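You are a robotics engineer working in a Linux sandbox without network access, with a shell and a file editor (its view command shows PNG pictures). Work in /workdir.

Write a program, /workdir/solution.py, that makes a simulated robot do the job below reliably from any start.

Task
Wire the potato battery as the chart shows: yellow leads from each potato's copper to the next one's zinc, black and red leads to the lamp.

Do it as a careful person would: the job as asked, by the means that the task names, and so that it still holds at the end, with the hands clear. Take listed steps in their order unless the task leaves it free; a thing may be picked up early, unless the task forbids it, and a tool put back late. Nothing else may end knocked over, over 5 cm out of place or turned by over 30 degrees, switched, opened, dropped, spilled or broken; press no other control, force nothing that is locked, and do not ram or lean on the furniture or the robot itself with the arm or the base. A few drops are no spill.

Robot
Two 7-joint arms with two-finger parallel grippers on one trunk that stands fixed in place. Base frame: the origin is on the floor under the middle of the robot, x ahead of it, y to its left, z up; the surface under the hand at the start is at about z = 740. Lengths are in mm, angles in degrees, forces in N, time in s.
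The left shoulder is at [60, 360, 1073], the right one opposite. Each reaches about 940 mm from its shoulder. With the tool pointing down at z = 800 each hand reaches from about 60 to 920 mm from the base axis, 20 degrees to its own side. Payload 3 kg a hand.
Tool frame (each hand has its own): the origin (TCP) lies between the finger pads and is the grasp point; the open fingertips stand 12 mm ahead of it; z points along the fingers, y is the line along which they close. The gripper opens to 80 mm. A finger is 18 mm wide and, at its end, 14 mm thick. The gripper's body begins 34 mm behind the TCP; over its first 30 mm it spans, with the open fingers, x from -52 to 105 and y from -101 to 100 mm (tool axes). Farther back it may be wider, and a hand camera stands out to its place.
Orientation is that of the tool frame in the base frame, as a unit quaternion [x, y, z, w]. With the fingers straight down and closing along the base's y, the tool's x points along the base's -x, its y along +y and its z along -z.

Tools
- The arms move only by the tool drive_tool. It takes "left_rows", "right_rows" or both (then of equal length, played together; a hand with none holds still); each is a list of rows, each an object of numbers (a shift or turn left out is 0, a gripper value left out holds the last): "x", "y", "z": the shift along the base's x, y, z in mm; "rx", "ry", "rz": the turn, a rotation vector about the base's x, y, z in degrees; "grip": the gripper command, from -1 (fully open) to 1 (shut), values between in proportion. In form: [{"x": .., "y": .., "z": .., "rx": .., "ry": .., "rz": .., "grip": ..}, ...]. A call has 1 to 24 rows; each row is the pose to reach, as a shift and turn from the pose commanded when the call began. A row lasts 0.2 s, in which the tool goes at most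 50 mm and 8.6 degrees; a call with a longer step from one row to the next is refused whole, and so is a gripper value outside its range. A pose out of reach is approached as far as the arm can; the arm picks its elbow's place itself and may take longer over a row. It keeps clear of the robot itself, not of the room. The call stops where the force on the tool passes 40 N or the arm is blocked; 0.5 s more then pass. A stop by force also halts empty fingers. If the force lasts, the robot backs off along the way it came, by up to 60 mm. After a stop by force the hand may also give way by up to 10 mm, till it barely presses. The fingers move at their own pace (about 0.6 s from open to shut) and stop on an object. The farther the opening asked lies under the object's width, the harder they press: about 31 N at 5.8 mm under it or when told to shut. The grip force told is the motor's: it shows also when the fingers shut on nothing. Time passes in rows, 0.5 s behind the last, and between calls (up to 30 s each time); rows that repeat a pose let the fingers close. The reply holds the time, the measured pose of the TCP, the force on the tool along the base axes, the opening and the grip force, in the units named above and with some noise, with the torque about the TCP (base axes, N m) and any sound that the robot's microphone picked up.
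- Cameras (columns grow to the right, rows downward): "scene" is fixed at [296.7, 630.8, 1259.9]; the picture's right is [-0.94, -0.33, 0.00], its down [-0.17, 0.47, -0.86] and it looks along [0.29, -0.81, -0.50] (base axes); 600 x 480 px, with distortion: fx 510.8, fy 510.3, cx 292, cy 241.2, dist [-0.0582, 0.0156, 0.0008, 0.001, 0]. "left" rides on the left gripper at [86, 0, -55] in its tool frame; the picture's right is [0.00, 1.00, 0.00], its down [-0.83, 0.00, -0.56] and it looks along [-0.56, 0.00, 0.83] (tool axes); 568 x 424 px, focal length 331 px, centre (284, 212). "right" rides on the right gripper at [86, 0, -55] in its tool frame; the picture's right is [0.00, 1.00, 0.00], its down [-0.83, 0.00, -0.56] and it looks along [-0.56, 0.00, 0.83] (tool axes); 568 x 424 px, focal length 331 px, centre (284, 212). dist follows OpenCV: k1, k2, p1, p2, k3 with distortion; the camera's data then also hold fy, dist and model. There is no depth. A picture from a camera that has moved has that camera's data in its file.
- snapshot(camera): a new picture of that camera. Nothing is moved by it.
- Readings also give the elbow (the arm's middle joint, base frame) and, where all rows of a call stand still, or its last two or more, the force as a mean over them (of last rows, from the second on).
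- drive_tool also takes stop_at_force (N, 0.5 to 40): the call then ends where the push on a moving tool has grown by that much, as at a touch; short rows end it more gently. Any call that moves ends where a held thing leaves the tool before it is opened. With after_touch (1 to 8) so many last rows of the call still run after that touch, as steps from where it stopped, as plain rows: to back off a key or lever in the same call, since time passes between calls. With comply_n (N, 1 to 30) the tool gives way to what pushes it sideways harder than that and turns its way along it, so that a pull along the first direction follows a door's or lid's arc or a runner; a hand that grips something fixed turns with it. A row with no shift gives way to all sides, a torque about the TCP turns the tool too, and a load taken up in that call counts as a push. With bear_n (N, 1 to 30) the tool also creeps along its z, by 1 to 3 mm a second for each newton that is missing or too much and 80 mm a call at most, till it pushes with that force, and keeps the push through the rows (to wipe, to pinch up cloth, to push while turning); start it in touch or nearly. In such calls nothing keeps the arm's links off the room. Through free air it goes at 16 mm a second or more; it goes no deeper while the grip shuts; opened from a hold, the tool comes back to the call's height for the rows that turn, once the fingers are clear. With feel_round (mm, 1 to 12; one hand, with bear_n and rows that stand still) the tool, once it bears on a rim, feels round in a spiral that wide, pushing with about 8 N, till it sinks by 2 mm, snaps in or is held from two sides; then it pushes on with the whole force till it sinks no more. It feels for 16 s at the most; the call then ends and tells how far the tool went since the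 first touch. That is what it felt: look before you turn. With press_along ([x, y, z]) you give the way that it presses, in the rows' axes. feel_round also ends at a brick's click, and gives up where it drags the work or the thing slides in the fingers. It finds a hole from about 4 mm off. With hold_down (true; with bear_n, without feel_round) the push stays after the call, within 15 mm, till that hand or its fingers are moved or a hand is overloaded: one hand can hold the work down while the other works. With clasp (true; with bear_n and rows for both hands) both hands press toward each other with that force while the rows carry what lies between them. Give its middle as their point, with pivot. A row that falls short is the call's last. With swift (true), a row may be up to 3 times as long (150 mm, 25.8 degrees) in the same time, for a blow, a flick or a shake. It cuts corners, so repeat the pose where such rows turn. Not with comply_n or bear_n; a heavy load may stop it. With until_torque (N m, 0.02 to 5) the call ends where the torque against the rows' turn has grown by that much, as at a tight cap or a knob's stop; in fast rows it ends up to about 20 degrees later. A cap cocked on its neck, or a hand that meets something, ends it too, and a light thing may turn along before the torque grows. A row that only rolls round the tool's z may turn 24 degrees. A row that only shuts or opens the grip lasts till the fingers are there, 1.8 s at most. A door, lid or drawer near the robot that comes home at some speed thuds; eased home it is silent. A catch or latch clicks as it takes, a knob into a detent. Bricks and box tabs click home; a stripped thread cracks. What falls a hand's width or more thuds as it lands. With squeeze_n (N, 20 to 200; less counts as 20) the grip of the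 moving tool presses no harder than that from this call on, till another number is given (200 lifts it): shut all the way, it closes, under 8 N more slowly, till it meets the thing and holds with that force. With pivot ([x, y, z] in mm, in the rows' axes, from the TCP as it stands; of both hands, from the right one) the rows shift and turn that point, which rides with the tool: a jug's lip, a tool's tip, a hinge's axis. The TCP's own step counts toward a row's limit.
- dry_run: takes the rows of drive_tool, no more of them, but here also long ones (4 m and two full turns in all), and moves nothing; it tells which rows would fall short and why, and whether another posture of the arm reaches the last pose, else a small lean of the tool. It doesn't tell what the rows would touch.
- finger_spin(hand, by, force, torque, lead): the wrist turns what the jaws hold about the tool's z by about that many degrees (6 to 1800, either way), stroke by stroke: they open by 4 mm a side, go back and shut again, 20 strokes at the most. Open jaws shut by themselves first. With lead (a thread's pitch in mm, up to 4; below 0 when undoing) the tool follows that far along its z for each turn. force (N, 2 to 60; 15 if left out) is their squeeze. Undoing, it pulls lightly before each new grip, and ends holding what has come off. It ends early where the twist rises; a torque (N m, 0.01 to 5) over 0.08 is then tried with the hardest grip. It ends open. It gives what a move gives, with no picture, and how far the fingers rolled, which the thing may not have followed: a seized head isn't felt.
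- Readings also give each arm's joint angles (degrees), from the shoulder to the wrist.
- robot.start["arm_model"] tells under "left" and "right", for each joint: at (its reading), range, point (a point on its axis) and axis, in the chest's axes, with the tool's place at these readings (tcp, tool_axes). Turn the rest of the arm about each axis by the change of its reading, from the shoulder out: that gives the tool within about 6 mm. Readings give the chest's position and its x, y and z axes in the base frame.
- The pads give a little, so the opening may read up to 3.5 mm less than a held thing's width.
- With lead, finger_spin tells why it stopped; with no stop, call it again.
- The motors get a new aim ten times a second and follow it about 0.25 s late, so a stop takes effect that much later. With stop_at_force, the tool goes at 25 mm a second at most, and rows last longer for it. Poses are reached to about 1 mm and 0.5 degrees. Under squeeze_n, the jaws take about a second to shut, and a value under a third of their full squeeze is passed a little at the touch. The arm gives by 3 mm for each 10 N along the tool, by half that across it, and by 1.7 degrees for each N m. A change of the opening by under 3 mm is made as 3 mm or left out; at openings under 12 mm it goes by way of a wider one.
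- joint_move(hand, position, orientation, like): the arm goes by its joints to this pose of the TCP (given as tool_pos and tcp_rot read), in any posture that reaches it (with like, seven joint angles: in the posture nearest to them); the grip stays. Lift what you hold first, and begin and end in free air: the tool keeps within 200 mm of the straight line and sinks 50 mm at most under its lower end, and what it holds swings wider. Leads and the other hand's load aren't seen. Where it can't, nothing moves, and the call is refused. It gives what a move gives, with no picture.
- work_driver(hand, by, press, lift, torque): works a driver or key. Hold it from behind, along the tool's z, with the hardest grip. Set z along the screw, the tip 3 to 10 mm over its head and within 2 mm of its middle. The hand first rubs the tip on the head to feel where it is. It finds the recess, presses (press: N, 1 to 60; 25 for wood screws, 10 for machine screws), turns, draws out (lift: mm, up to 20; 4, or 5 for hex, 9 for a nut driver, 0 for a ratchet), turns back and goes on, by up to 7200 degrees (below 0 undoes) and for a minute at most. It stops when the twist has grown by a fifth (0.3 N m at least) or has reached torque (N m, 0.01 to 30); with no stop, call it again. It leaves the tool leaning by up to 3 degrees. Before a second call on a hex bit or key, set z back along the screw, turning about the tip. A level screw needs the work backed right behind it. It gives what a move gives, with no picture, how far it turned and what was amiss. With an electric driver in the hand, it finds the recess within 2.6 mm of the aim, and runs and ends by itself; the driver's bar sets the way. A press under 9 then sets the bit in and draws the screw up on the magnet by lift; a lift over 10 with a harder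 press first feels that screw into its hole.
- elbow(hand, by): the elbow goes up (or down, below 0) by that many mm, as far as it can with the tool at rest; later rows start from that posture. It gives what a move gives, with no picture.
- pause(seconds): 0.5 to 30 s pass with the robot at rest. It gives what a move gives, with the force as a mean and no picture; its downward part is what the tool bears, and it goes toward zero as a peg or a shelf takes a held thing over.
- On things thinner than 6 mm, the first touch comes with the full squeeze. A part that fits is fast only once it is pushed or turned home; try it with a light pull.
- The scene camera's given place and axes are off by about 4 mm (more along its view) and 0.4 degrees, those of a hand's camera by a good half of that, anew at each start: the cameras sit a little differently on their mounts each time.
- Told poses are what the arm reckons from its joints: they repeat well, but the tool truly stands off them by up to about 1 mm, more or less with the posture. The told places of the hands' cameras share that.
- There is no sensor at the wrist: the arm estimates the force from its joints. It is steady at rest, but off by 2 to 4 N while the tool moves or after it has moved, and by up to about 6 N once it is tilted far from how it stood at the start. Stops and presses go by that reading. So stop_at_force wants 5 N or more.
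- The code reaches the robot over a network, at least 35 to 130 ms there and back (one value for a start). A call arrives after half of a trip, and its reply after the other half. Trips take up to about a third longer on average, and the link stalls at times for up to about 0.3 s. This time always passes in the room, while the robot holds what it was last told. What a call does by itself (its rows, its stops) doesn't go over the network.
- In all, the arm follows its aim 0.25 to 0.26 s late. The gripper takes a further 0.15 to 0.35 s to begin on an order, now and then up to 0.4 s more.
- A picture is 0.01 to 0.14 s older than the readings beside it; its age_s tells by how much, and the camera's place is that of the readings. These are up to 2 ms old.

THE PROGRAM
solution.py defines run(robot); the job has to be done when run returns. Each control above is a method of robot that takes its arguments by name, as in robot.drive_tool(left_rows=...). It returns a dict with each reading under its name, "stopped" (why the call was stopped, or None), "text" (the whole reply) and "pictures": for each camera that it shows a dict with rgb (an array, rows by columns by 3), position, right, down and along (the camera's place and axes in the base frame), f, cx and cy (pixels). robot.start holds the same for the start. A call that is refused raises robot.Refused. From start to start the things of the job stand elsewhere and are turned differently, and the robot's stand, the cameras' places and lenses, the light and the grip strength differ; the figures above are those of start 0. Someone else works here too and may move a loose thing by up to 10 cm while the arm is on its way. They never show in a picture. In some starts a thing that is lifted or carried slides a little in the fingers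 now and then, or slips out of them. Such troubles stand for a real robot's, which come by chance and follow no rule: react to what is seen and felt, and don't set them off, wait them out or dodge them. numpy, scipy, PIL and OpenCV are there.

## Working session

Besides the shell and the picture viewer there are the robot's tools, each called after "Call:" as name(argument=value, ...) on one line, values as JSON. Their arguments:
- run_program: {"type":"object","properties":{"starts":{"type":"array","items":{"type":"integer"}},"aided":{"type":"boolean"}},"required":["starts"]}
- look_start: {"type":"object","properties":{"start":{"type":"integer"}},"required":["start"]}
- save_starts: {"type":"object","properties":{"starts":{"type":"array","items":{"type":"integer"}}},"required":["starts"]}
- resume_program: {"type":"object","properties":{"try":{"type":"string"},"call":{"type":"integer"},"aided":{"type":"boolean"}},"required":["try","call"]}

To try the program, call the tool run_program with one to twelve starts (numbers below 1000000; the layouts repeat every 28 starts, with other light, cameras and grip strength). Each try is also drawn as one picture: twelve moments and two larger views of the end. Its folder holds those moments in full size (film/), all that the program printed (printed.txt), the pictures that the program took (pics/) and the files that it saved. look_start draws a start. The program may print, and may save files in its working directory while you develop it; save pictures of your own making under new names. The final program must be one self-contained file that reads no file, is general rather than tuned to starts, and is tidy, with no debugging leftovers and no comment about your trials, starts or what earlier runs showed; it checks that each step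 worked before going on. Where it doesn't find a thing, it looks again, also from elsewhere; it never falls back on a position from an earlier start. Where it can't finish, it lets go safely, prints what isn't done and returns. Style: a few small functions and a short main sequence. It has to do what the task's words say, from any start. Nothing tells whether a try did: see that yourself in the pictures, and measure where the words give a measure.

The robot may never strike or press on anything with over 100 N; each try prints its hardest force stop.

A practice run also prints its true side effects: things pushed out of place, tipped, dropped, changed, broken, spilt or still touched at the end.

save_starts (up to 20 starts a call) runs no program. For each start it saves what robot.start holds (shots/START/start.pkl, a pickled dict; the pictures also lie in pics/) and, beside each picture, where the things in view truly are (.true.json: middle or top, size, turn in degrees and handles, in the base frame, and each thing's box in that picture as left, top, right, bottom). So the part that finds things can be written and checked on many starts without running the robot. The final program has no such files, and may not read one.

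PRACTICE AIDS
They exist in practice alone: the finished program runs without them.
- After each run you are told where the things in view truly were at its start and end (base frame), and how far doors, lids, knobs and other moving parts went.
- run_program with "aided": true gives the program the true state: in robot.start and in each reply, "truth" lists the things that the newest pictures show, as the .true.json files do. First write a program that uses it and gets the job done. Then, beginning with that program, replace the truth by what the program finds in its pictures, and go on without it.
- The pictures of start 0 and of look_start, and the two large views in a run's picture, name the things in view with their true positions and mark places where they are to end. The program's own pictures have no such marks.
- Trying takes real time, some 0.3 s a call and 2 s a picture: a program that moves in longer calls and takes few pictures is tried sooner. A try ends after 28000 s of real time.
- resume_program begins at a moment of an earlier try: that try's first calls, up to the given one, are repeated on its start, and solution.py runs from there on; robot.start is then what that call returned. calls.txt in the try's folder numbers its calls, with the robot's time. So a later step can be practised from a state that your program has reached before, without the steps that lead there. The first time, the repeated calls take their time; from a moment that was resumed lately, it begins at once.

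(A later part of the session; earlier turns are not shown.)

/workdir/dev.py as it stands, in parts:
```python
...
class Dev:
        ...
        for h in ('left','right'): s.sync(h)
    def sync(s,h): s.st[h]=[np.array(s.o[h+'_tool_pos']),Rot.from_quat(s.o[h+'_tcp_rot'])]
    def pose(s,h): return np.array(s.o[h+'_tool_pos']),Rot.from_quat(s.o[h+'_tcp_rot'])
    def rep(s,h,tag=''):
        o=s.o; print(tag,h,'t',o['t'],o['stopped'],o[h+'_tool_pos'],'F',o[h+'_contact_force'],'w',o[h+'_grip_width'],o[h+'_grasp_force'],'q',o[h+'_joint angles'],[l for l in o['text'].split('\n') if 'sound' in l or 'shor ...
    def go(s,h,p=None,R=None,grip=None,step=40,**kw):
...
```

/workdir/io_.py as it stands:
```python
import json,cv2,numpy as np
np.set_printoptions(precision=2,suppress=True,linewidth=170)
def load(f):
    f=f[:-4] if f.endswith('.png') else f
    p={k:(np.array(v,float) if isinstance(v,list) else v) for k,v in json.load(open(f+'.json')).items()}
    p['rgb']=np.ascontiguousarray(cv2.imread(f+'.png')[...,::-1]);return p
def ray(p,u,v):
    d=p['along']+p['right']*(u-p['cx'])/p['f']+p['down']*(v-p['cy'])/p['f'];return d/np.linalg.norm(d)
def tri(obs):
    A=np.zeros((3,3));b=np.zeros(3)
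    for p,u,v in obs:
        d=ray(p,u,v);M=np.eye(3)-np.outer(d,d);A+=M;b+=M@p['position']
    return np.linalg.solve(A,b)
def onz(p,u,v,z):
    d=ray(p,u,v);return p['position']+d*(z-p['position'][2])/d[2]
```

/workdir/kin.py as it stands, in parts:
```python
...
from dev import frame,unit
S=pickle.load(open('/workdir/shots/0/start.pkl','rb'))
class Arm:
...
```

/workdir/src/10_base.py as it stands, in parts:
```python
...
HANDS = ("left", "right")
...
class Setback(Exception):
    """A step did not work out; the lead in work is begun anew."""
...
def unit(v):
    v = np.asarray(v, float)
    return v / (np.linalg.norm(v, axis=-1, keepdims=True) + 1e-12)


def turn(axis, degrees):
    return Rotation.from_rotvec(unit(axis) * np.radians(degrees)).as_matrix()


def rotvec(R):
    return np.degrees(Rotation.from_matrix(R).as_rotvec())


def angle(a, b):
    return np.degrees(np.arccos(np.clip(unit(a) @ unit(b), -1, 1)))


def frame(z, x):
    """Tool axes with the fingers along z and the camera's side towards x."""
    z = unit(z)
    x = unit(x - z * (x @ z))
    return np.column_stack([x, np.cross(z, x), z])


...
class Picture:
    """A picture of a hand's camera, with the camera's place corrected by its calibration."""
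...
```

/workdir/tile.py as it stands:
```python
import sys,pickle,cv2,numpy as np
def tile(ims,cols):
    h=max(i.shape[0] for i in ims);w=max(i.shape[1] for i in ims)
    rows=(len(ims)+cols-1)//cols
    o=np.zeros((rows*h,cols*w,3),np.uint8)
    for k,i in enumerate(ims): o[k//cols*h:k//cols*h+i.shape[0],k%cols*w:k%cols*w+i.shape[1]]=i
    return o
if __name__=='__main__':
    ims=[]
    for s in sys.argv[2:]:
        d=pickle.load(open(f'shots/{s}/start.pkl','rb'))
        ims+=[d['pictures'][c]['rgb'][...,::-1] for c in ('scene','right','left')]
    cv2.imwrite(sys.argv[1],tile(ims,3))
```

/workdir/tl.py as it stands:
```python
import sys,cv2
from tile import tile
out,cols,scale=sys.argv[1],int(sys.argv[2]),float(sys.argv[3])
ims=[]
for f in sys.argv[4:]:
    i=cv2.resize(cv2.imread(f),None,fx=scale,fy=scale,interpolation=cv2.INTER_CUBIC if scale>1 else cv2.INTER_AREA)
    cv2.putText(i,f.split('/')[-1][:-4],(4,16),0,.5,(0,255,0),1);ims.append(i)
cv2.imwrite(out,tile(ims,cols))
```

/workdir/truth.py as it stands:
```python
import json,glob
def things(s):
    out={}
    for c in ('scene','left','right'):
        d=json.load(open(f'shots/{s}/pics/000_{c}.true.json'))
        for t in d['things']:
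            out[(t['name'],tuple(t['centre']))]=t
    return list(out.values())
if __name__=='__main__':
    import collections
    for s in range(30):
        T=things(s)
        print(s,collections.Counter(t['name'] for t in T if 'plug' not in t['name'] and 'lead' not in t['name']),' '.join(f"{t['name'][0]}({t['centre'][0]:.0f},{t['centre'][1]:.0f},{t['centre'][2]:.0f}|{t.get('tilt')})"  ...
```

View /workdir/view/a.png

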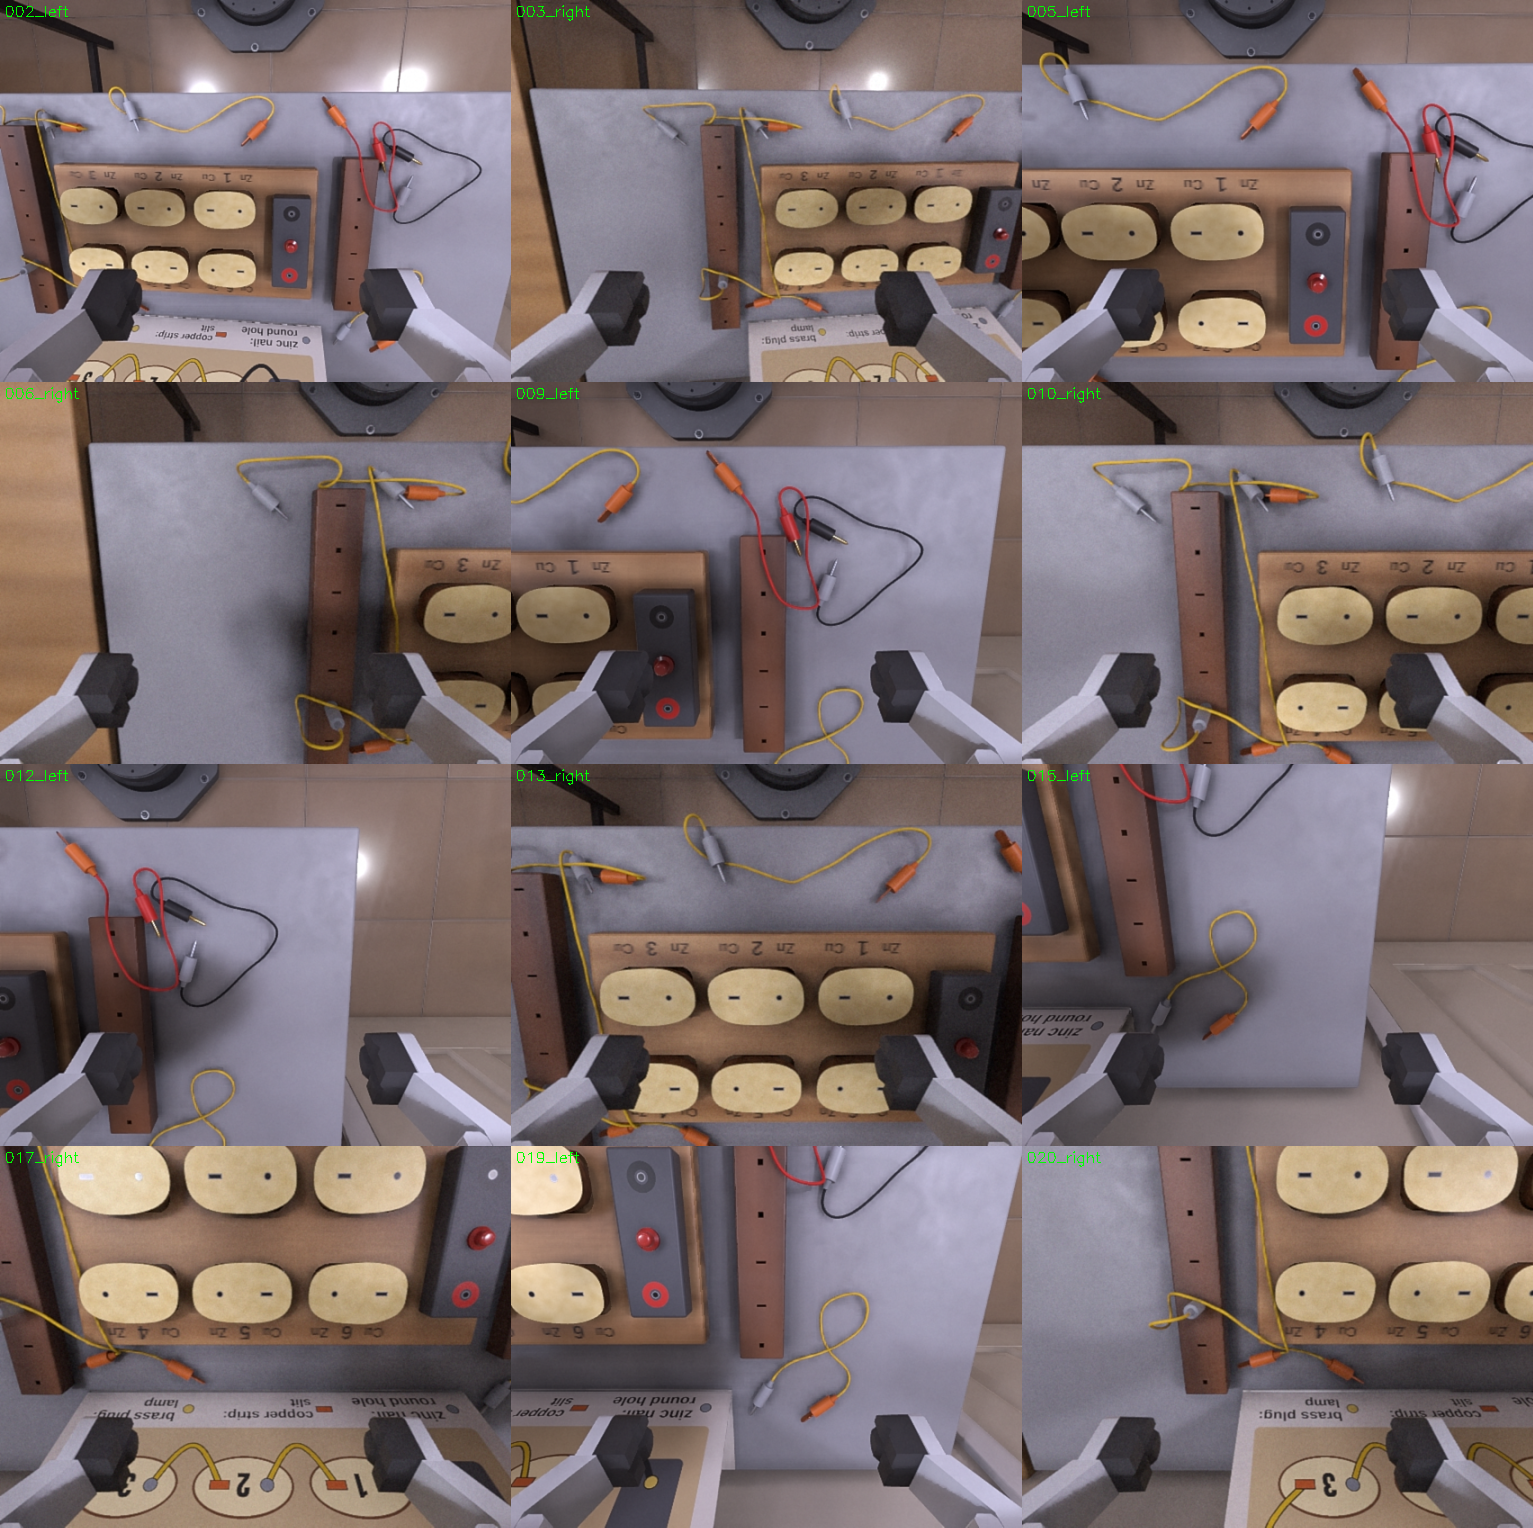

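View /workdir/view/b.png

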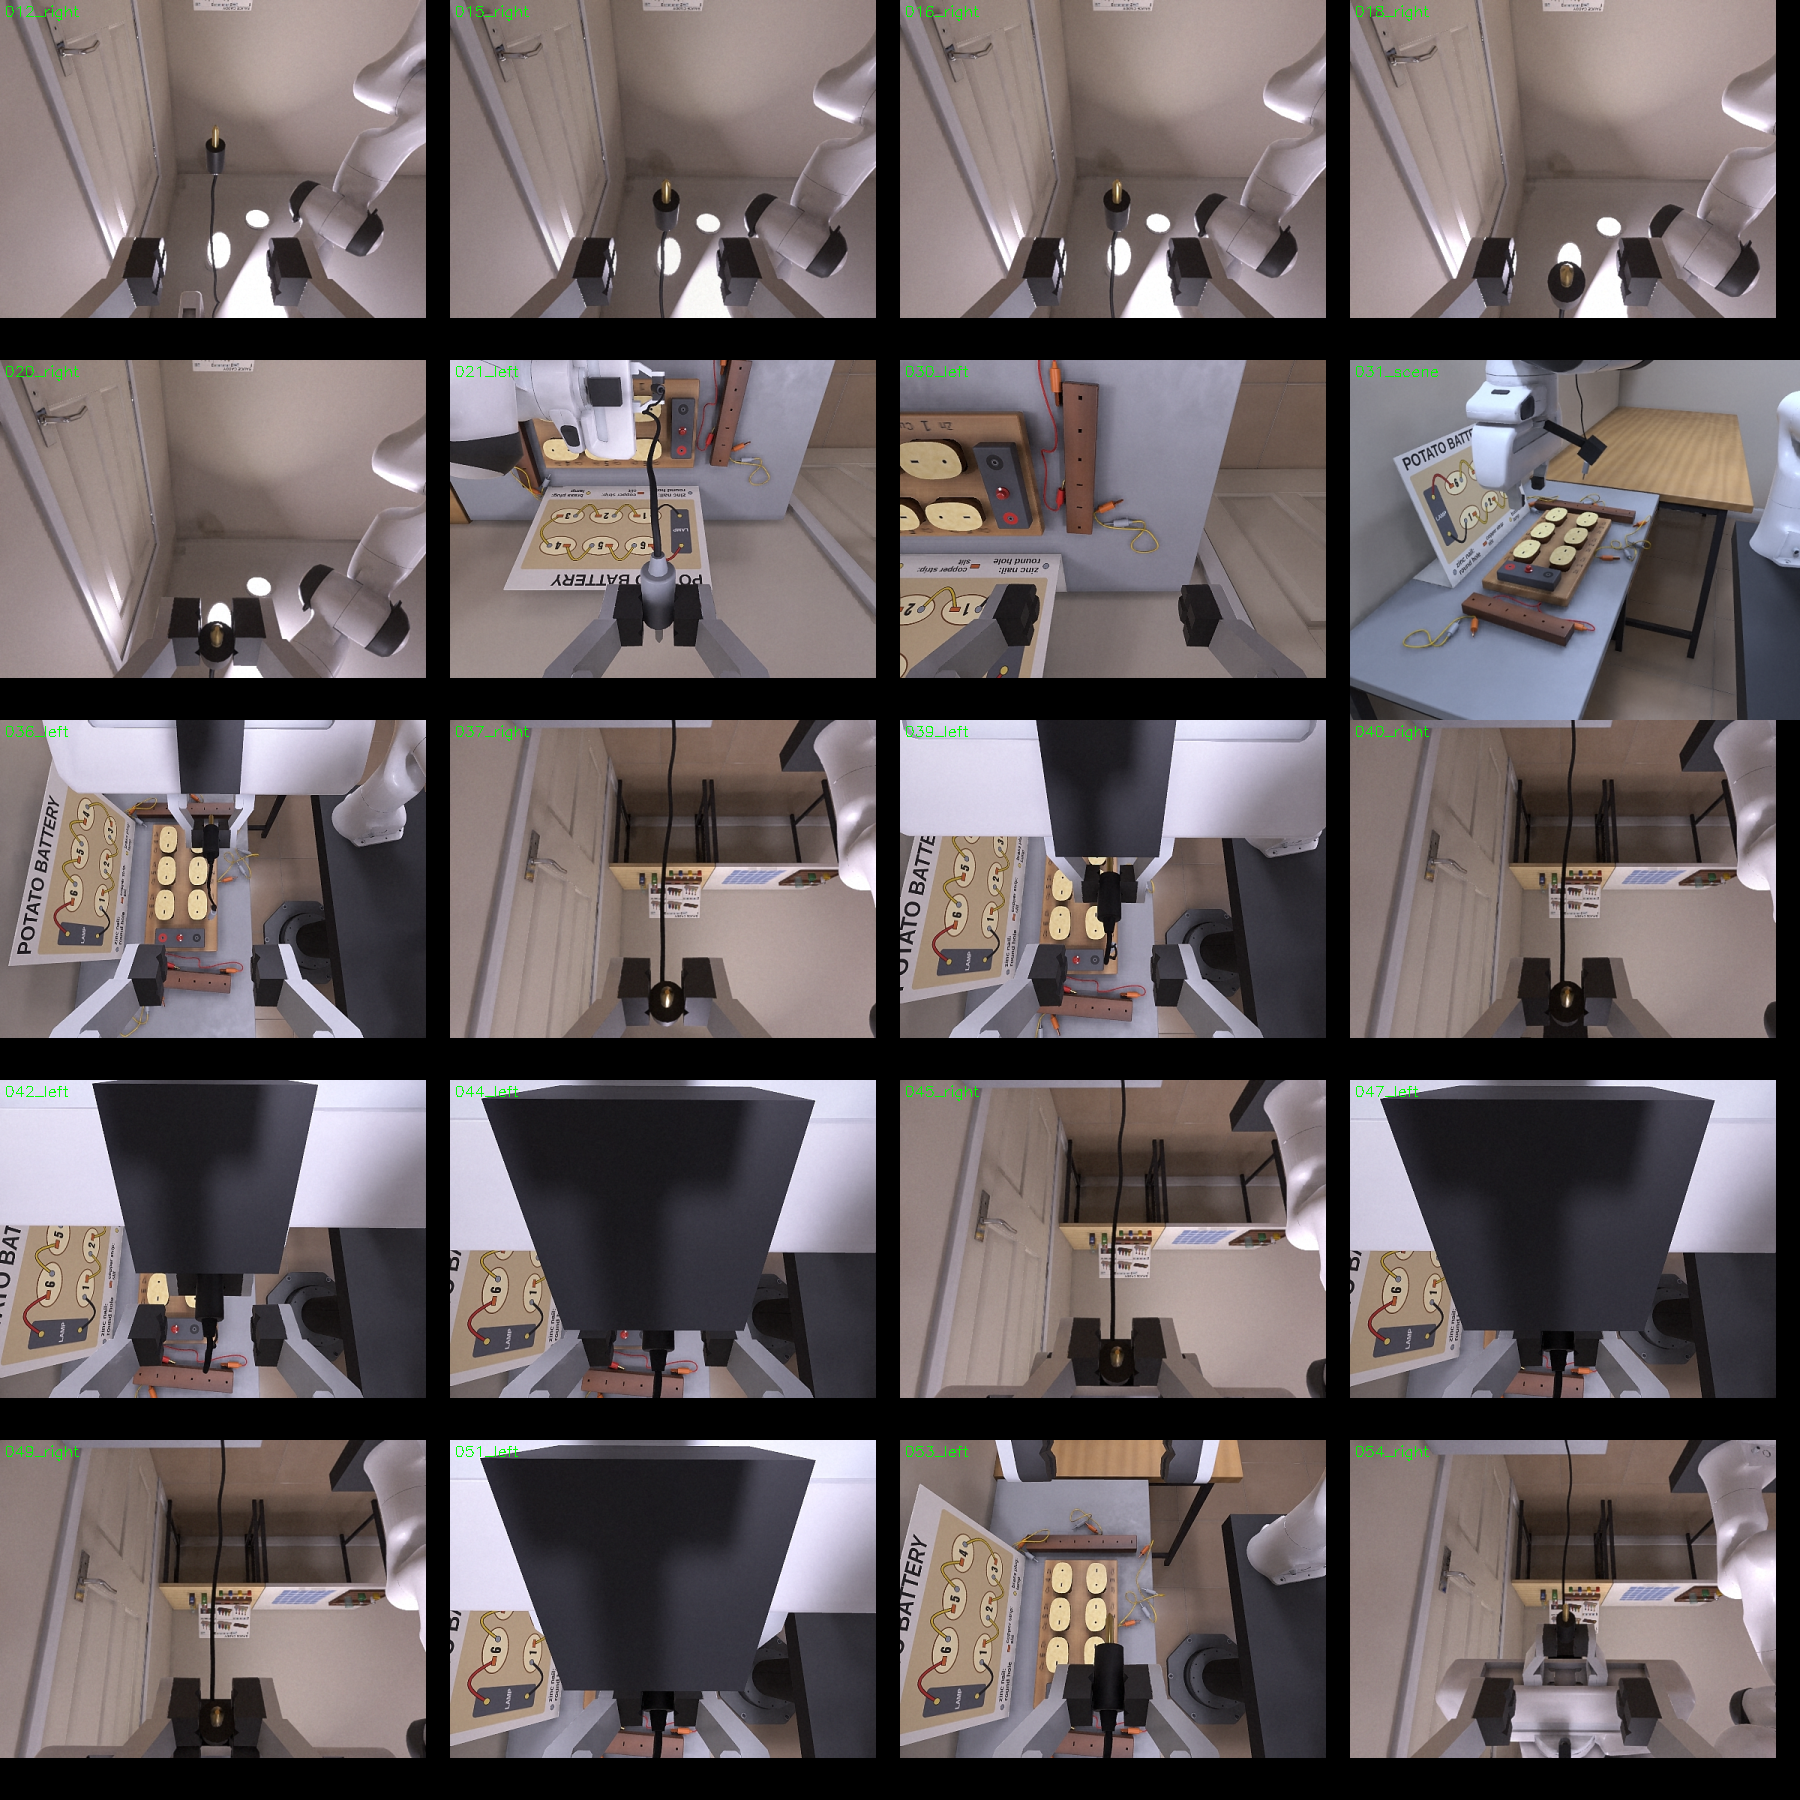

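```bash
cd /workdir && python3 -c "
import pickle,numpy as np
S=pickle.load(open('shots/0/start.pkl','rb'))
np.set_printoptions(precision=2,suppress=True)
for k,v in S['arm_model']['left'].items(): print(k,np.array(v).tolist())
" && python3 kin.py | cut -c1-230 | head -24; cat runs/009_start0/printed.txt | cut -c1-220 | tail -32
python3 - <<'E'
import cv2,numpy as np
from tile import tile
ims=[]
for f,b in (('runs/009_start0/pics/053_left',(234,200,334,400)),('runs/009_start0/pics/015_right',(238,200,338,400)),('runs/009_start0/pics/021_left',(230,220,330,420))):
    i=cv2.imread(f+'.png')[b[1]:b[3],b[0]:b[2]];ims.append(cv2.resize(i,None,fx=4,fy=4,interpolation=cv2.INTER_CUBIC))
cv2.imwrite('view/a.png',np.hstack(ims))
E
```

```text
at [31.58, -14.44, 9.21, 135.72, 2.69, 58.58, 39.09]
range [[-164.0, 164.0], [-99.0, 99.0], [-164.0, 164.0], [6.0, 174.0], [-164.0, 164.0], [-33.0, 179.0], [-209.0, 119.0]]
point [[60.0, 360.0, 0.0], [60.0, 360.0, 0.0], [-7.1, 401.3, 306.0], [53.1, 348.7, 326.3], [338.3, 111.9, 196.4], [338.3, 111.9, 196.4], [406.6, 56.4, 89.4]]
axis [[0.0, 0.0, -1.0], [0.5237, 0.8519, 0.0], [0.2124, -0.1306, -0.9684], [0.6491, 0.7597, 0.0399], [-0.6621, 0.5383, 0.5215], [0.6308, 0.776, 0.0], [0.0001, 0.0, 1.0]]
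slides [False, False, False, False, False, False, False]
tcp [406.5, 56.4, -10.6]
tool_axes [[-1.0, 0.0003, 0.0001], [0.0003, 1.0, 0.0], [-0.0001, 0.0, -1.0]]
left 90 [480, -50, 980] side (np.float64(-40.805886750111966), np.float64(5.70050926885498e-13), array([   6.,   18.,   23.,  133.,  112.,   71., -155.]))
left 90 [600, -50, 980] side (np.float64(-62.255676412123066), np.float64(3.27775255202832e-13), array([  -0.,   33.,   26.,  112.,  100.,   66., -147.]))
    V 45 [480, -50, 1280] S -62.79553985828897 I in (np.float64(-28.308067784007083), np.float64(6.181741399308502e-13), array([-31., -28.,  42., 117.,  64.,  82.,  91.])) I out -55.52060328196808
    V 70 [480, -50, 1280] S -78.35523444872624 I in (np.float64(-40.0639203671646), np.float64(8.42240562517425e-13), array([  5., -22.,  12., 128.,  79.,  71.,  79.])) I out -46.166863943301415
    V 45 [480, -50, 1000] S -43.894933486711764 I in (np.float64(-34.48654716157043), np.float64(6.779664131183227e-13), array([ 11.,  -3.,  18., 140.,  70.,  42.,  65.])) I out -34.47068250122987
    V 70 [480, -50, 1000] S -48.2052593970112 I in (np.float64(-32.76405276471943), np.float64(8.908831348166728e-13), array([ 10.,   1.,  11., 141.,  94.,  61.,  40.])) I out -32.764607804595805
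left 70 [480, -50, 980] side (np.float64(-24.059914075664704), np.float64(2.4886908766327377e-13), array([  16.,   12.,   19.,  140.,  140.,   66., -166.]))
left 70 [600, -50, 980] side (np.float64(-36.112714751698206), np.float64(4.660543057581056e-13), array([   5.,   26.,   24.,  120.,  128.,   58., -160.]))
    V 45 [480, -50, 1280] S -55.67790848153193 I in (np.float64(-36.42212701861114), np.float64(1.3321855967887183e-12), array([ -8., -12.,  25., 108.,  50.,  88.,  83.])) I out -65.96019793911232
    V 70 [480, -50, 1280] S -74.12793000053924 I in (np.float64(-45.92958224728708), np.float64(5.54952024252224e-13), array([  5., -10.,   9., 116.,  71.,  91.,  73.])) I out -58.32957238922811
    V 45 [480, -50, 1000] S -41.98274330254542 I in (np.float64(-42.11354226387374), np.float64(4.981336394899813e-13), array([ 18.,   2.,   7., 132.,  56.,  58.,  58.])) I out -42.121504923443105
    V 70 [480, -50, 1000] S -44.59348843962904 I in (np.float64(-43.45422076058913), np.float64(8.404365091081945e-13), array([ 15.,   9.,   2., 131.,  74.,  77.,  42.])) I out -43.44392450340096
left 50 [480, -50, 980] side (np.float64(-0.0), np.float64(133.50027539779748), array([  81.,   11.,  -38.,  146., -164.,   65., -170.]))
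left 50 [600, -50, 980] side (np.float64(-4.312606509478104), np.float64(4.866245483967528e-13), array([  25.,   21.,    8.,  125.,  160.,   57., -172.]))
    V 45 [480, -50, 1280] S -51.76612405296761 I in (np.float64(-46.546136414286174), np.float64(5.141764274966956e-13), array([  7.,  -1.,  13.,  95.,  43., 101.,  72.])) I out -77.91940064721565
    V 70 [480, -50, 1280] S -72.12632652921656 I in (np.float64(-52.34522956016006), np.float64(3.4713797930933313e-13), array([ 73.,   5., -62., 100.,  67., 113.,  67.])) I out -70.03915999402437
    V 45 [480, -50, 1000] S -31.26670893855024 I in (np.float64(-52.080742717432045), np.float64(4.2200165674895684e-13), array([ 18.,   9.,   5., 122.,  45.,  72.,  50.])) I out -52.0121228870471
    V 70 [480, -50, 1000] S -42.71672813144317 I in (np.float64(-58.37744278274206), np.float64(4.033912303774725e-13), array([ 55.,  24., -43., 116.,  69., 103.,  36.])) I out -56.89018508859208
left 30 [480, -50, 980] side (np.float64(-7.487571599941929), np.float64(1.928981727972541e-13), array([  80.,   11.,  -30.,  143., -157.,   62., -185.]))
left 30 [600, -50, 980] side (np.float64(-2.0727700309339068), np.float64(8.444510545980614e-13), array([ 105.,   49.,  -67.,  123., -162.,   46., -147.]))
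    V 45 [480, -50, 1280] S -51.93536508189487 I in (np.float64(-58.42525625901549), np.float64(5.683859765905991e-13), array([ 21.,   9.,  -0.,  80.,  38., 117.,  61.])) I out -63.48016387140858
    V 70 [480, -50, 1280] S -72.51151848777154 I in (np.float64(-52.80432080818862), np.float64(3.89812541985511e-13), array([  9.,  16.,   8.,  81.,  56., 126.,  64.])) I out -54.777857247607585
    V 45 [480, -50, 1000] S -24.72638696982789 I in (np.float64(-63.431347273049504), np.float64(2.6652996856621395e-13), array([ 39.,  16., -17., 111.,  38.,  87.,  38.])) I out -62.637009475987036
    V 70 [480, -50, 1000] S -43.662638095061595 I in (np.float64(-71.33583951729645), np.float64(2.606166911048575e-13), array([ 17.,  28.,   2., 101.,  46., 105.,  37.])) I out -69.70467580147962
go e=0.7 a=0.2 left t 2.4 None [514.4, 225.6, 803.4] F [-1.2, 0.3, 0.8] w 30.0 0.1 q [17.4, 19.0, -0.8, 141.6, 1.0, 19.6, -3.2] []
go e=0.6 a=0.2 left t 3.7 None [514.3, 225.3, 753.1] F [-1.5, -0.4, 2.0] w 30.0 0.1 q [17.3, 27.4, -0.6, 139.4, 1.1, 13.2, -3.1] []
go e=0.6 a=0.3 left t 4.9 None [514.2, 225.4, 753.1] F [-1.5, -0.4, 2.0] w 11.8 30.3 q [17.3, 27.4, -0.6, 139.4, 1.1, 13.2, -3.1] []
go e=0.6 a=0.3 left t 7.8 None [519.9, 200.3, 1099.5] F [-0.4, 0.4, -1.3] w 12.0 31.3 q [18.4, -11.6, 0.7, 127.3, 0.1, 64.4, 0.2] []
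go e=0.5 a=0.3 left t 10.7 None [540.0, -30.5, 1310.1] F [-1.2, 0.2, 0.2] w 12.0 30.7 q [29.9, 18.5, 12.9, 58.3, -4.2, 103.8, 41.1] []
jm right t 15.2 None [509.8, -230.0, 980.3] F [-1.2, -3.3, -2.8] w 79.9 0.0 q [-1.3, 15.1, -9.6, 136.8, 81.9, 97.1, -152.6] []
{'name': 'black lamp plug', 'centre': [499.0, -36.0, 975.0], 'size': [13.0, 13.0, 51.0], 'yaw': 161.0, 'tilt': 20, 'foot_top_z': [948.0, 1002.0]}
go e=1.0 a=0.1 right t 19.7 None [499.1, -126.9, 968.8] F [-2.1, -1.2, -2.3] w 40.1 0.0 q [5.8, 14.7, -2.1, 139.5, 93.7, 88.7, -154.4] []
go e=0.5 a=0.1 right t 20.7 None [499.1, -76.5, 968.5] F [-1.2, -4.5, -1.8] w 40.1 0.1 q [9.3, 15.5, 1.6, 138.2, 99.5, 84.8, -154.3] []
{'name': 'black lamp plug', 'centre': [499.0, -36.0, 975.0], 'size': [13.0, 13.0, 51.0], 'yaw': 161.0, 'tilt': 20, 'foot_top_z': [948.0, 1002.0]}
go e=0.2 a=0.2 right t 22.3 None [499.1, -38.2, 968.4] F [-0.5, -4.1, -4.5] w 40.1 0.0 q [11.9, 16.5, 4.2, 136.5, 103.8, 81.7, -154.4] []
go e=0.2 a=0.2 right t 23.5 None [499.1, -38.2, 968.4] F [-0.4, -4.0, -4.7] w 11.8 31.1 q [11.9, 16.5, 4.2, 136.5, 103.8, 81.7, -154.4] []
go e=0.6 a=0.2 left t 25.6 None [519.6, 170.1, 1129.5] F [-1.4, 0.1, -0.5] w 12.0 31.1 q [18.0, -10.8, 4.2, 122.0, 0.8, 68.9, 21.6] []
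go e=0.9 a=0.4 right t 27.5 None [520.4, -50.8, 1150.1] F [0.0, -2.4, -4.6] w 11.8 31.0 q [15.0, -9.7, 9.6, 124.8, 46.7, 55.7, -89.3] []
go e=0.6 a=0.2 left t 28.8 None [520.2, 170.2, 1050.5] F [-0.9, -1.4, 0.6] w 12.0 30.8 q [17.8, -7.0, 4.5, 129.9, 0.6, 57.2, 21.8] []
go e=0.4 a=0.4 right t 30.2 None [520.0, -49.7, 1279.7] F [0.1, -0.3, -5.0] w 12.0 30.6 q [14.0, -12.0, 8.4, 109.9, 40.8, 69.8, -77.8] []
go e=0.4 a=0.3 left t 31.7 None [520.3, 169.9, 1049.8] F [-0.2, -1.5, -0.4] w 59.8 0.0 q [17.8, -7.1, 4.6, 130.1, 0.3, 56.9, 22.2] []
go e=0.6 a=0.2 left t 34.5 None [520.1, 220.6, 1150.0] F [-0.7, -0.4, -0.5] w 59.8 0.0 q [18.9, -14.3, -1.9, 122.6, -0.4, 71.6, 17.1] []
jm left t 37.2 None [520.2, 53.0, 1363.6] F [-0.1, -1.7, -0.2] w 59.8 0.2 q [-21.4, -14.8, 34.1, 100.9, 57.4, 82.0, 99.1] []
go e=0.5 a=0.4 left t 38.4 None [520.3, 53.2, 1363.6] F [-0.1, -1.6, -0.3] w 35.8 0.1 q [-21.3, -14.8, 34.1, 101.0, 57.4, 81.9, 99.0] []
go e=0.6 a=0.4 left t 39.4 None [519.6, -0.4, 1318.9] F [0.3, -1.0, 3.1] w 35.8 0.1 q [-18.6, -12.6, 39.6, 105.0, 57.4, 72.0, 99.0] []
go e=0.4 a=0.4 left t 40.7 None [520.1, -19.9, 1302.2] F [1.2, -1.2, 2.3] w 35.8 0.1 q [-17.6, -10.9, 41.8, 105.9, 57.0, 68.1, 99.1] []
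go e=0.6 a=0.4 left t 41.9 None [519.7, -31.4, 1293.5] F [0.3, -0.4, 1.8] w 35.8 0.0 q [-17.0, -9.9, 43.0, 106.2, 56.7, 65.9, 99.4] []
go e=0.5 a=0.3 left t 43.4 None [519.8, -31.5, 1293.4] F [0.6, -0.4, 1.7] w 12.0 30.7 q [-17.0, -9.9, 43.0, 106.2, 56.7, 65.8, 99.3] []
 right t 43.4 None [520.0, -49.8, 1279.8] F [-0.1, -0.7, -2.5] w 12.0 30.5 q [14.0, -12.0, 8.3, 109.9, 41.0, 69.8, -77.9] []
go e=0.3 a=0.3 right t 44.4 None [520.0, -49.8, 1279.8] F [0.0, -0.9, -2.2] w 40.1 0.0 q [14.0, -12.0, 8.3, 109.9, 41.0, 69.8, -77.9] []
go e=0.6 a=0.3 right t 45.6 None [520.2, -116.2, 1328.5] F [0.0, -1.7, -1.4] w 40.1 0.0 q [11.2, -14.5, 2.9, 105.2, 39.7, 80.4, -79.4] []
```

View /workdir/view/a.png

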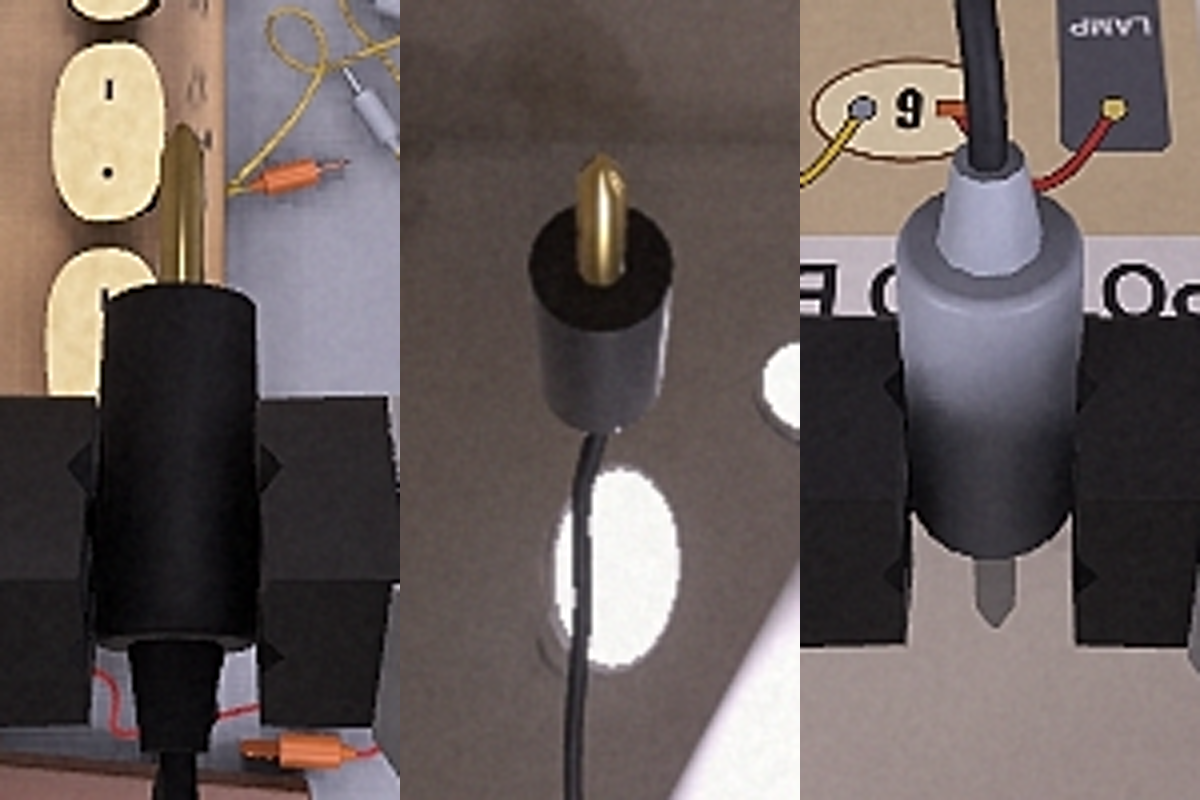

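```bash
cd /workdir && cat > src/20_motion.py <<'E'


# ---------------------------------------------------------------- the arms

class Arm:
    """One arm's kinematics, to tell ahead whether its joints allow a way."""

    def __init__(self, start, hand):
        model, chest = start["arm_model"][hand], np.array(start["chest axes"]).T
        origin = np.array(start["chest position"])
        self.zero, self.range = np.radians(model["at"]), np.radians(model["range"])
        self.points, self.axes = model["point"] @ chest.T + origin, model["axis"] @ chest.T
        self.tcp, self.tool = chest @ model["tcp"] + origin, chest @ np.array(model["tool_axes"]).T

    def forward(self, joints):
        R, shift, points, axes = np.eye(3), np.zeros(3), [], []
        turns = Rotation.from_rotvec(self.axes * (joints - self.zero)[:, None]).as_matrix()
        for point, axis, M in zip(self.points, self.axes, turns):
            points.append(R @ point + shift)
            axes.append(R @ axis)
            shift, R = shift + R @ (point - M @ point), R @ M
        return R @ self.tcp + shift, R @ self.tool, np.array(points), np.array(axes)

    def follow(self, joints, poses):
        """The joints at the end of a way, and the least room (degrees) that they have on its second half."""
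        low, high = self.range.T
        room = []
        for position, R in poses:
            for _ in range(4):
                at, tool, points, axes = self.forward(joints)
                error = np.r_[(position - at) / 300, np.radians(rotvec(R @ tool.T))]
                J = np.r_[np.cross(axes, at - points).T / 300, axes.T]
                inverse = J.T @ np.linalg.inv(J @ J.T + 1e-3 * np.eye(6))
                strain = (2 * joints - low - high) / (high - low)
                step = inverse @ error - (np.eye(7) - inverse @ J) @ (0.1 * strain ** 5)
                joints = np.clip(joints + step * min(1, 0.4 / np.abs(step).max()), low, high)
            spare = np.minimum(joints - low - np.radians([0, 0, 0, 20, 0, 0, 0]), high - joints)
            room.append(np.degrees(spare.min()) - 300 * np.linalg.norm(error))
        return joints, min(room[len(room) // 2:])

    def plan(self, joints, start, goal):
        """The better of the two ways round for the wrist: (way, joints at its end, room)."""
        swing = unit(np.cross(start[1][:, 2], goal[1][:, 2]) + 1e-9 * X), angle(start[1][:, 2], goal[1][:, 2])
        roll = rotvec((turn(*swing) @ start[1]).T @ goal[1])[2]
        options = []
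        for twist in (roll, roll - 360 * np.sign(roll)):
            way = Way(start, goal[0] - start[0], swing, twist)
            count = 2 + int(max(way.length / 100, way.turned / 20))
            options.append((way, *self.follow(joints, [way.at(t) for t in np.linspace(0, 1, count + 1)[1:]])))
            if options[-1][2] > 8 or abs(roll) < 25:
                break
        return max(options, key=lambda option: option[2])


class Way:
    """A straight move, along which the tool swings its axis over and rolls about it."""

    def __init__(self, start, shift, swing, twist):
        self.start, self.shift, self.swing, self.twist = start, shift, swing, twist
        self.length, self.turned = np.linalg.norm(shift), np.hypot(swing[1], twist)

    def at(self, t):
        return self.start[0] + t * self.shift, turn(self.swing[0], t * self.swing[1]) @ self.start[1] @ turn(Z, t * self.twist)


class Rig:
    """The robot, with its last readings and its cameras' calibration."""

    def __init__(self, robot):
        self.robot, self.state = robot, robot.start
        self.arms = {hand: Arm(robot.start, hand) for hand in HANDS}
        self.correction = {hand: np.zeros(6) for hand in HANDS}
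        self.white = {hand: np.ones(3) for hand in HANDS}

    def pose(self, hand):
        return np.array(self.state[hand + "_tool_pos"]), Rotation.from_quat(self.state[hand + "_tcp_rot"]).as_matrix()

    def joints(self, hand):
        return np.radians(self.state[hand + "_joint angles"])

    def width(self, hand):
        return self.state[hand + "_grip_width"]

    def force(self, hand):
        return np.array(self.state[hand + "_contact_force"])

    def plan(self, hand, goal):
        return self.arms[hand].plan(self.joints(hand), self.pose(hand), goal)

    def drive(self, poses, **options):
        """One call through the listed poses of each hand; tells why it stopped, if it did."""
        rows = {}
        for hand, path in poses.items():
            position, R = self.pose(hand)
            steps = [np.r_[p - position, rotvec(M @ R.T)].tolist() for p, M in path]
            rows[hand + "_rows"] = [dict(zip(("x", "y", "z", "rx", "ry", "rz"), step)) for step in steps]
        self.state = self.robot.drive_tool(**rows, **options)
        return self.state["stopped"]

    def move(self, goals, step=45.0):
        """Takes the hands to their goals together, starting and ending gently."""
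        ways = {hand: self.plan(hand, goal)[0] for hand, goal in goals.items()}
        rows = max(max(way.length / step, way.turned / 7.5) for way in ways.values())
        count = int(rows + (1.9 if rows > 1 else 1))
        pace = np.ones(count)
        pace[[0, -1]] = 0.55
        times = np.cumsum(pace) / pace.sum()
        for part in np.array_split(times, (count - 1) // 22 + 1):
            stopped = self.drive({hand: [way.at(t) for t in part] for hand, way in ways.items()})
            if stopped or any(self.missed(hand, way.at(part[-1])) for hand, way in ways.items()):
                raise Setback(f"a move fell short ({stopped or 'out of reach'})")

    def missed(self, hand, goal):
        position, R = self.pose(hand)
        return np.linalg.norm(position - goal[0]) > 6 or np.linalg.norm(rotvec(R @ goal[1].T)) > 4

    def shift(self, hand, by, step=45.0):
        position, R = self.pose(hand)
        self.move({hand: (position + by, R)}, step)

    def grip(self, hand, width):
        self.state = self.robot.drive_tool(**{hand + "_rows": [{"grip": 1 - width / 40}]})
        return self.width(hand)

    def wait(self, seconds):
        self.state = self.robot.pause(seconds=seconds)

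    def look(self, hand):
        data = self.robot.snapshot(camera=hand)["pictures"][hand]
        return Picture(data, hand, self.correction[hand], self.white[hand])
E
cat > devlib.py <<'E'
import glob,pickle,sys,time
for _f in sorted(glob.glob('/workdir/src/*.py')): exec(compile(open(_f).read(),_f,'exec'))
np.set_printoptions(precision=2,suppress=True,linewidth=170)
class _R:
    def __init__(s,r,start): s.__dict__['r']=r; s.__dict__['start']=start
    def __getattr__(s,k): return getattr(s.r,k)
def resumed(robot):
    S=pickle.load(open('/workdir/shots/0/start.pkl','rb'))
    rig=Rig(_R(robot,S)); rig.wait(.5); return rig
def rep(rig,h,tag=''):
    o=rig.state; print(tag,h,'t',o['t'],(o['stopped'] or '')[:40],o[h+'_tool_pos'],'F',o[h+'_contact_force'],'w',o[h+'_grip_width'],[l[:150] for l in o['text'].split('\n') if 'sound' in l or 'felt' in l or 'heard' in l or 'short' in l])
def truth(rig,cam,name='plug'):
    return [t for t in rig.robot.snapshot(camera=cam).get('truth',[]) if name in t['name']]
E
python3 t_cal.py 2>&1 | cut -c1-250; python3 - <<'E'
from truth import things
for s in (4,6,14,20,26):
    print(s,[(t['name'],t['centre'],t['yaw'],t['tilt']) for t in things(s) if 'plug' in t['name'] and t['centre'][2]>765])
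E
```

```text
010_start0 163 rms 0.46 [ 605.6  -172.67  787.23] yaw 0.21 dev [0.21 0.26 0.38] [ 2.3  1.9 -1.5 -0.  -0.2 -0.4 -1.  -0.9  6.8  0.  -0.1 -0.2]
010_start5 158 rms 0.40 [ 554.34 -122.14  787.06] yaw -0.21 dev [0.13 0.2  0.58] [ 0.5  3.1  0.1 -0.   0.1  0.3 -0.5 -1.2  0.8  0.  -0.1  0.1]
011_start1 172 rms 0.34 [ 555.02 -171.12  787.11] yaw -0.01 dev [0.11 0.23 0.4 ] [ 0.2 -3.2  0.3  0.1 -0.1  0.  -1.1 -0.9  4.5  0.1 -0.2  0.1]
011_start12 161 rms 0.63 [454.18 -72.72 788.26] yaw -0.13 dev [0.19 0.49 0.51] [ 0.3  0.9 -5.3 -0.   0.1  0.1  0.2  0.7 -0.3 -0.1 -0.1  0.2]
011_start14 169 rms 0.37 [455.91 -70.74 787.48] yaw 0.15 dev [0.16 0.29 0.31] [ 2.2 -1.4 -0.4 -0.1 -0.2 -0.4 -1.2  0.2 -0.5  0.   0.  -0.1]
011_start18 172 rms 0.25 [ 555.3  -222.37  787.95] yaw 0.01 dev [0.06 0.1  0.28] [ 0.7  1.2  0.3  0.1 -0.  -0.  -0.3  0.2 -4.6  0.  -0.   0. ]
011_start20 170 rms 0.39 [ 505.5  -222.8   787.29] yaw 0.07 dev [0.17 0.26 0.24] [-1.3 -0.4 -0.4 -0.1 -0.1 -0.1 -0.3  1.6  6.  -0.1 -0.1  0.2]
011_start26 155 rms 0.51 [655.94 -81.97 787.78] yaw -2.22 dev [0.18 0.27 0.41] [ 1.8  1.  -2.9  0.2  0.   0.6  1.  -1.2 -2.8 -0.1 -0.1  0.3]
011_start4 170 rms 0.31 [604.76 -70.73 786.63] yaw 0.00 dev [0.13 0.2  0.26] [ 1.8  1.3 -3.1  0.  -0.   0.1  1.9  0.9  1.7 -0.2 -0.2 -0. ]
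011_start6 164 rms 0.47 [ 604.23 -221.46  787.34] yaw -0.16 dev [0.14 0.15 0.3 ] [-1.5  2.3 -4.8  0.2  0.1  0.4 -1.2 -3.  -0.3 -0.1 -0.2 -0.1]
011_start7 171 rms 0.37 [ 504.41 -172.53  787.28] yaw -0.14 dev [0.07 0.14 0.38] [-0.4  0.9 -5.5  0.3 -0.1  0.3  0.   0.1  1.7 -0.4 -0.1  0. ]
011_start9 165 rms 0.48 [505.68 -72.73 787.13] yaw 0.08 dev [0.18 0.43 0.34] [ 1.2  1.6  1.6 -0.2  0.  -0.1  1.4 -0.6 -2.   0.2 -0.2 -0.3]
4 []
6 []
14 [('zinc nail plug', [353.0, -289.0, 775.0], -94.0, 0)]
20 [('copper strip plug', [507.0, 65.0, 775.0], -94.0, 0)]
26 [('zinc nail plug', [635.0, -285.0, 775.0], -90.0, 0)]
```

```bash
cd /workdir && cat > solution.py <<'E'
import sys; sys.path.insert(0,'/workdir')
from devlib import *
def run(robot):
    rig=Rig(robot); h='left'
    R=frame(-Z,Y)
    P=np.array([507,65,791.])
    rig.move({h:(P+80*Z,R),'right':(np.array([450,-480,1050.]),frame(-Z,-X))}); rig.grip(h,36); print(truth(rig,h))
    rig.move({h:(P,R)},15); rep(rig,h,'down'); rig.look(h); rig.grip(h,0); rep(rig,h,'grip'); rig.look(h)
    for k in range(4): rig.shift(h,5*Z,5); rep(rig,h,'pull')
    rig.shift(h,200*Z)
    H=np.array([505.5-45,-222.8+78,787.3])
    rig.move({h:(H+150*Z,R)}); rig.move({h:(H+50*Z,R)}); rig.look(h); print(truth(rig,h,'copper'))
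    for k in range(14):
        rig.drive({h:[(rig.pose(h)[0]-2.5*Z,R)]}); rep(rig,h,'in')
        if k in (2,7): rig.look(h)
        if rig.force(h)[2]>28: break
    print(truth(rig,h,'copper')); robot.snapshot(camera='scene')
E
```

```text
(no output)
```

Call:
run_program(starts=[20], aided=true)

```text
start 20: the program ran to its end; ended at 29 s after 34 calls; force stops 0; side effects: pb lead red01 b is still touched; pb lead red01 is still touched; picture: runs/012_start20/film.png
truly, at the start (base frame, mm): black lead middle [363.0, -62.0, 745.0]; black lamp plug middle [365.0, -84.0, 746.0], turned -17.0 degrees; zinc nail plug middle [324.0, -52.0, 746.0], turned 165.0 degrees; red lead middle [583.0, 110.0, 767.0]; red lamp plug middle [647.0, 46.0, 746.0], turned -28.0 degrees; copper strip plug middle [507.0, 65.0, 775.0], turned -94.0 degrees; yellow lead middle [384.0, 35.0, 758.0]; copper strip plug middle [333.0, 21.0, 746.0], turned 167.0 degrees; zinc nail plug middle [402.0, 15.0, 746.0], turned -95.0 degrees; yellow lead middle [405.0, -442.0, 765.0]; copper strip plug middle [311.0, -462.0, 746.0], turned 172.0 degrees; zinc nail plug middle [529.0, -397.0, 746.0], turned 84.0 degrees; yellow lead middle [352.0, -286.0, 751.0]; copper strip plug middle [325.0, -199.0, 746.0], turned -144.0 degrees; zinc nail plug middle [351.0, -296.0, 748.0], turned 38.0 degrees; yellow lead middle [697.0, -481.0, 755.0]
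truly, at the end (base frame, mm): black lead middle [363.0, -62.0, 745.0]; black lamp plug middle [365.0, -84.0, 746.0], turned -17.0 degrees; zinc nail plug middle [324.0, -52.0, 746.0], turned 165.0 degrees; red lead middle [484.0, -37.0, 791.0]; copper strip plug middle [460.0, -145.0, 798.0], turned -90.0 degrees; yellow lead middle [384.0, 35.0, 758.0]; copper strip plug middle [333.0, 21.0, 746.0], turned 167.0 degrees; zinc nail plug middle [402.0, 15.0, 746.0], turned -95.0 degrees; yellow lead middle [405.0, -442.0, 765.0]; copper strip plug middle [311.0, -462.0, 746.0], turned 172.0 degrees; zinc nail plug middle [529.0, -397.0, 746.0], turned 84.0 degrees; yellow lead middle [352.0, -286.0, 751.0]; copper strip plug middle [325.0, -199.0, 746.0], turned -144.0 degrees; zinc nail plug middle [351.0, -296.0, 748.0], turned 38.0 degrees; yellow lead middle [697.0, -481.0, 755.0]; copper strip plug middle [715.0, -428.0, 746.0], turned 35.0 degrees
w 36.4 []
grip left t 8.4  [507.0, 65.9, 791.0] F [-0.4, -0.8, 1.3] w 11.9 []
pull left t 9.5  [506.8, 65.8, 796.1] F [-0.3, 0.3, 1.3] w 11.9 []
pull left t 10.4  [507.1, 65.6, 801.2] F [0.3, 0.1, -0.1] w 11.5 []
pull left t 11.4  [506.8, 65.8, 806.1] F [-0.2, 0.3, 0.6] w 11.5 []
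pull left t 12.4  [506.9, 65.6, 811.1] F [-0.8, -0.8, 0.0] w 11.5 []
[{'name': 'copper strip plug', 'centre': [460.0, -145.0, 820.0], 'size': [13.0, 13.0, 51.0], 'yaw': -94.0, 'tilt': 0, 'foot_top_z': [795.0, 846.0]}, {'name': 'copper strip plug', 'centre': [333.0, 21.0, 746.0], 'size': [13.0, 13.0, 51.0], 'yaw': 167.0, 'tilt': 90, 'foot_top_z': [740.0, 753.0]}, {'name': 'copper strip plug', 'centre': [311.0, -462.0, 746.0], 'size': [13.0, 13.0, 51.0], 'yaw': 172.0, 'tilt': 90, 'foot_top_z': [739.0, 754.0]}, {'name': 'copper strip plug', 'centre': [325.0, -199.0, 746.0], 'size': [13.0, 13.0, 51.0], 'yaw': -144.0, 'tilt': 90, 'foot_top_z': [739.0, 754.0]}]
in left t 18.6  [461.4, -145.4, 834.9] F [-0.5, -0.3, 1.2] w 11.5 []
in left t 19.4  [461.4, -145.3, 832.4] F [-0.2, -1.2, 1.0] w 11.5 []
in left t 20.2  [461.3, -145.4, 829.8] F [-0.2, 0.2, 1.8] w 11.5 []
in left t 21.1  [461.0, -145.4, 828.7] F [-1.3, 1.1, 3.5] w 11.9 []
in left t 21.9  [460.8, -144.2, 826.3] F [-3.8, -0.5, 5.5] w 11.9 []
in left t 22.6  [460.5, -145.0, 826.0] F [-3.5, 1.6, 9.3] w 11.9 []
in left t 23.4  [460.6, -145.1, 822.5] F [-4.7, 1.4, 6.6] w 11.9 []
in left t 24.2  [460.7, -145.1, 820.8] F [-4.5, 2.0, 8.3] w 11.9 []
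in left t 25.1  [460.4, -145.3, 817.7] F [-4.1, 3.9, 9.9] w 11.9 []
in left t 25.9  [460.4, -145.2, 817.3] F [-6.0, 3.5, 11.9] w 11.9 []
in left t 26.7  [460.5, -144.9, 816.8] F [-5.3, 4.1, 15.5] w 11.9 []
in left t 27.4  [460.5, -144.8, 816.2] F [-5.9, 5.3, 18.7] w 11.9 []
in left t 28.2  [460.8, -144.9, 815.3] F [-6.8, 7.1, 22.0] w 11.9 []
in left t 29.0  [460.8, -145.4, 812.8] F [-7.3, 6.0, 23.3] w 12.2 []
[{'name': 'copper strip plug', 'centre': [460.0, -145.0, 798.0], 'size': [13.0, 13.0, 51.0], 'yaw': -90.0, 'tilt': 3, 'foot_top_z': [772.0, 824.0]}, {'name': 'copper strip plug', 'centre': [333.0, 21.0, 746.0], 'size': [13.0, 13.0, 51.0], 'yaw': 167.0, 'tilt': 90, 'foot_top_z': [740.0, 753.0]}, {'name': 'copper strip plug', 'centre': [311.0, -462.0, 746.0], 'size': [13.0, 13.0, 51.0], 'yaw': 172.0, 'tilt': 90, 'foot_top_z': [739.0, 754.0]}, {'name': 'copper strip plug', 'centre': [325.0, -199.0, 746.0], 'size': [13.0, 13.0, 51.0], 'yaw': -144.0, 'tilt': 90, 'foot_top_z': [739.0, 754.0]}]
```

```bash
cd /workdir && ls runs/012_start20/pics/*.png; python3 tl.py view/a.png 3 1 $(ls runs/012_start20/pics/*.png | tail -9)
```

```text
runs/012_start20/pics/000_left.png
runs/012_start20/pics/000_right.png
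runs/012_start20/pics/000_scene.png
runs/012_start20/pics/003_left.png
runs/012_start20/pics/006_left.png
runs/012_start20/pics/008_left.png
runs/012_start20/pics/018_left.png
runs/012_start20/pics/019_left.png
runs/012_start20/pics/023_left.png
runs/012_start20/pics/030_left.png
runs/012_start20/pics/038_left.png
runs/012_start20/pics/039_scene.png
```

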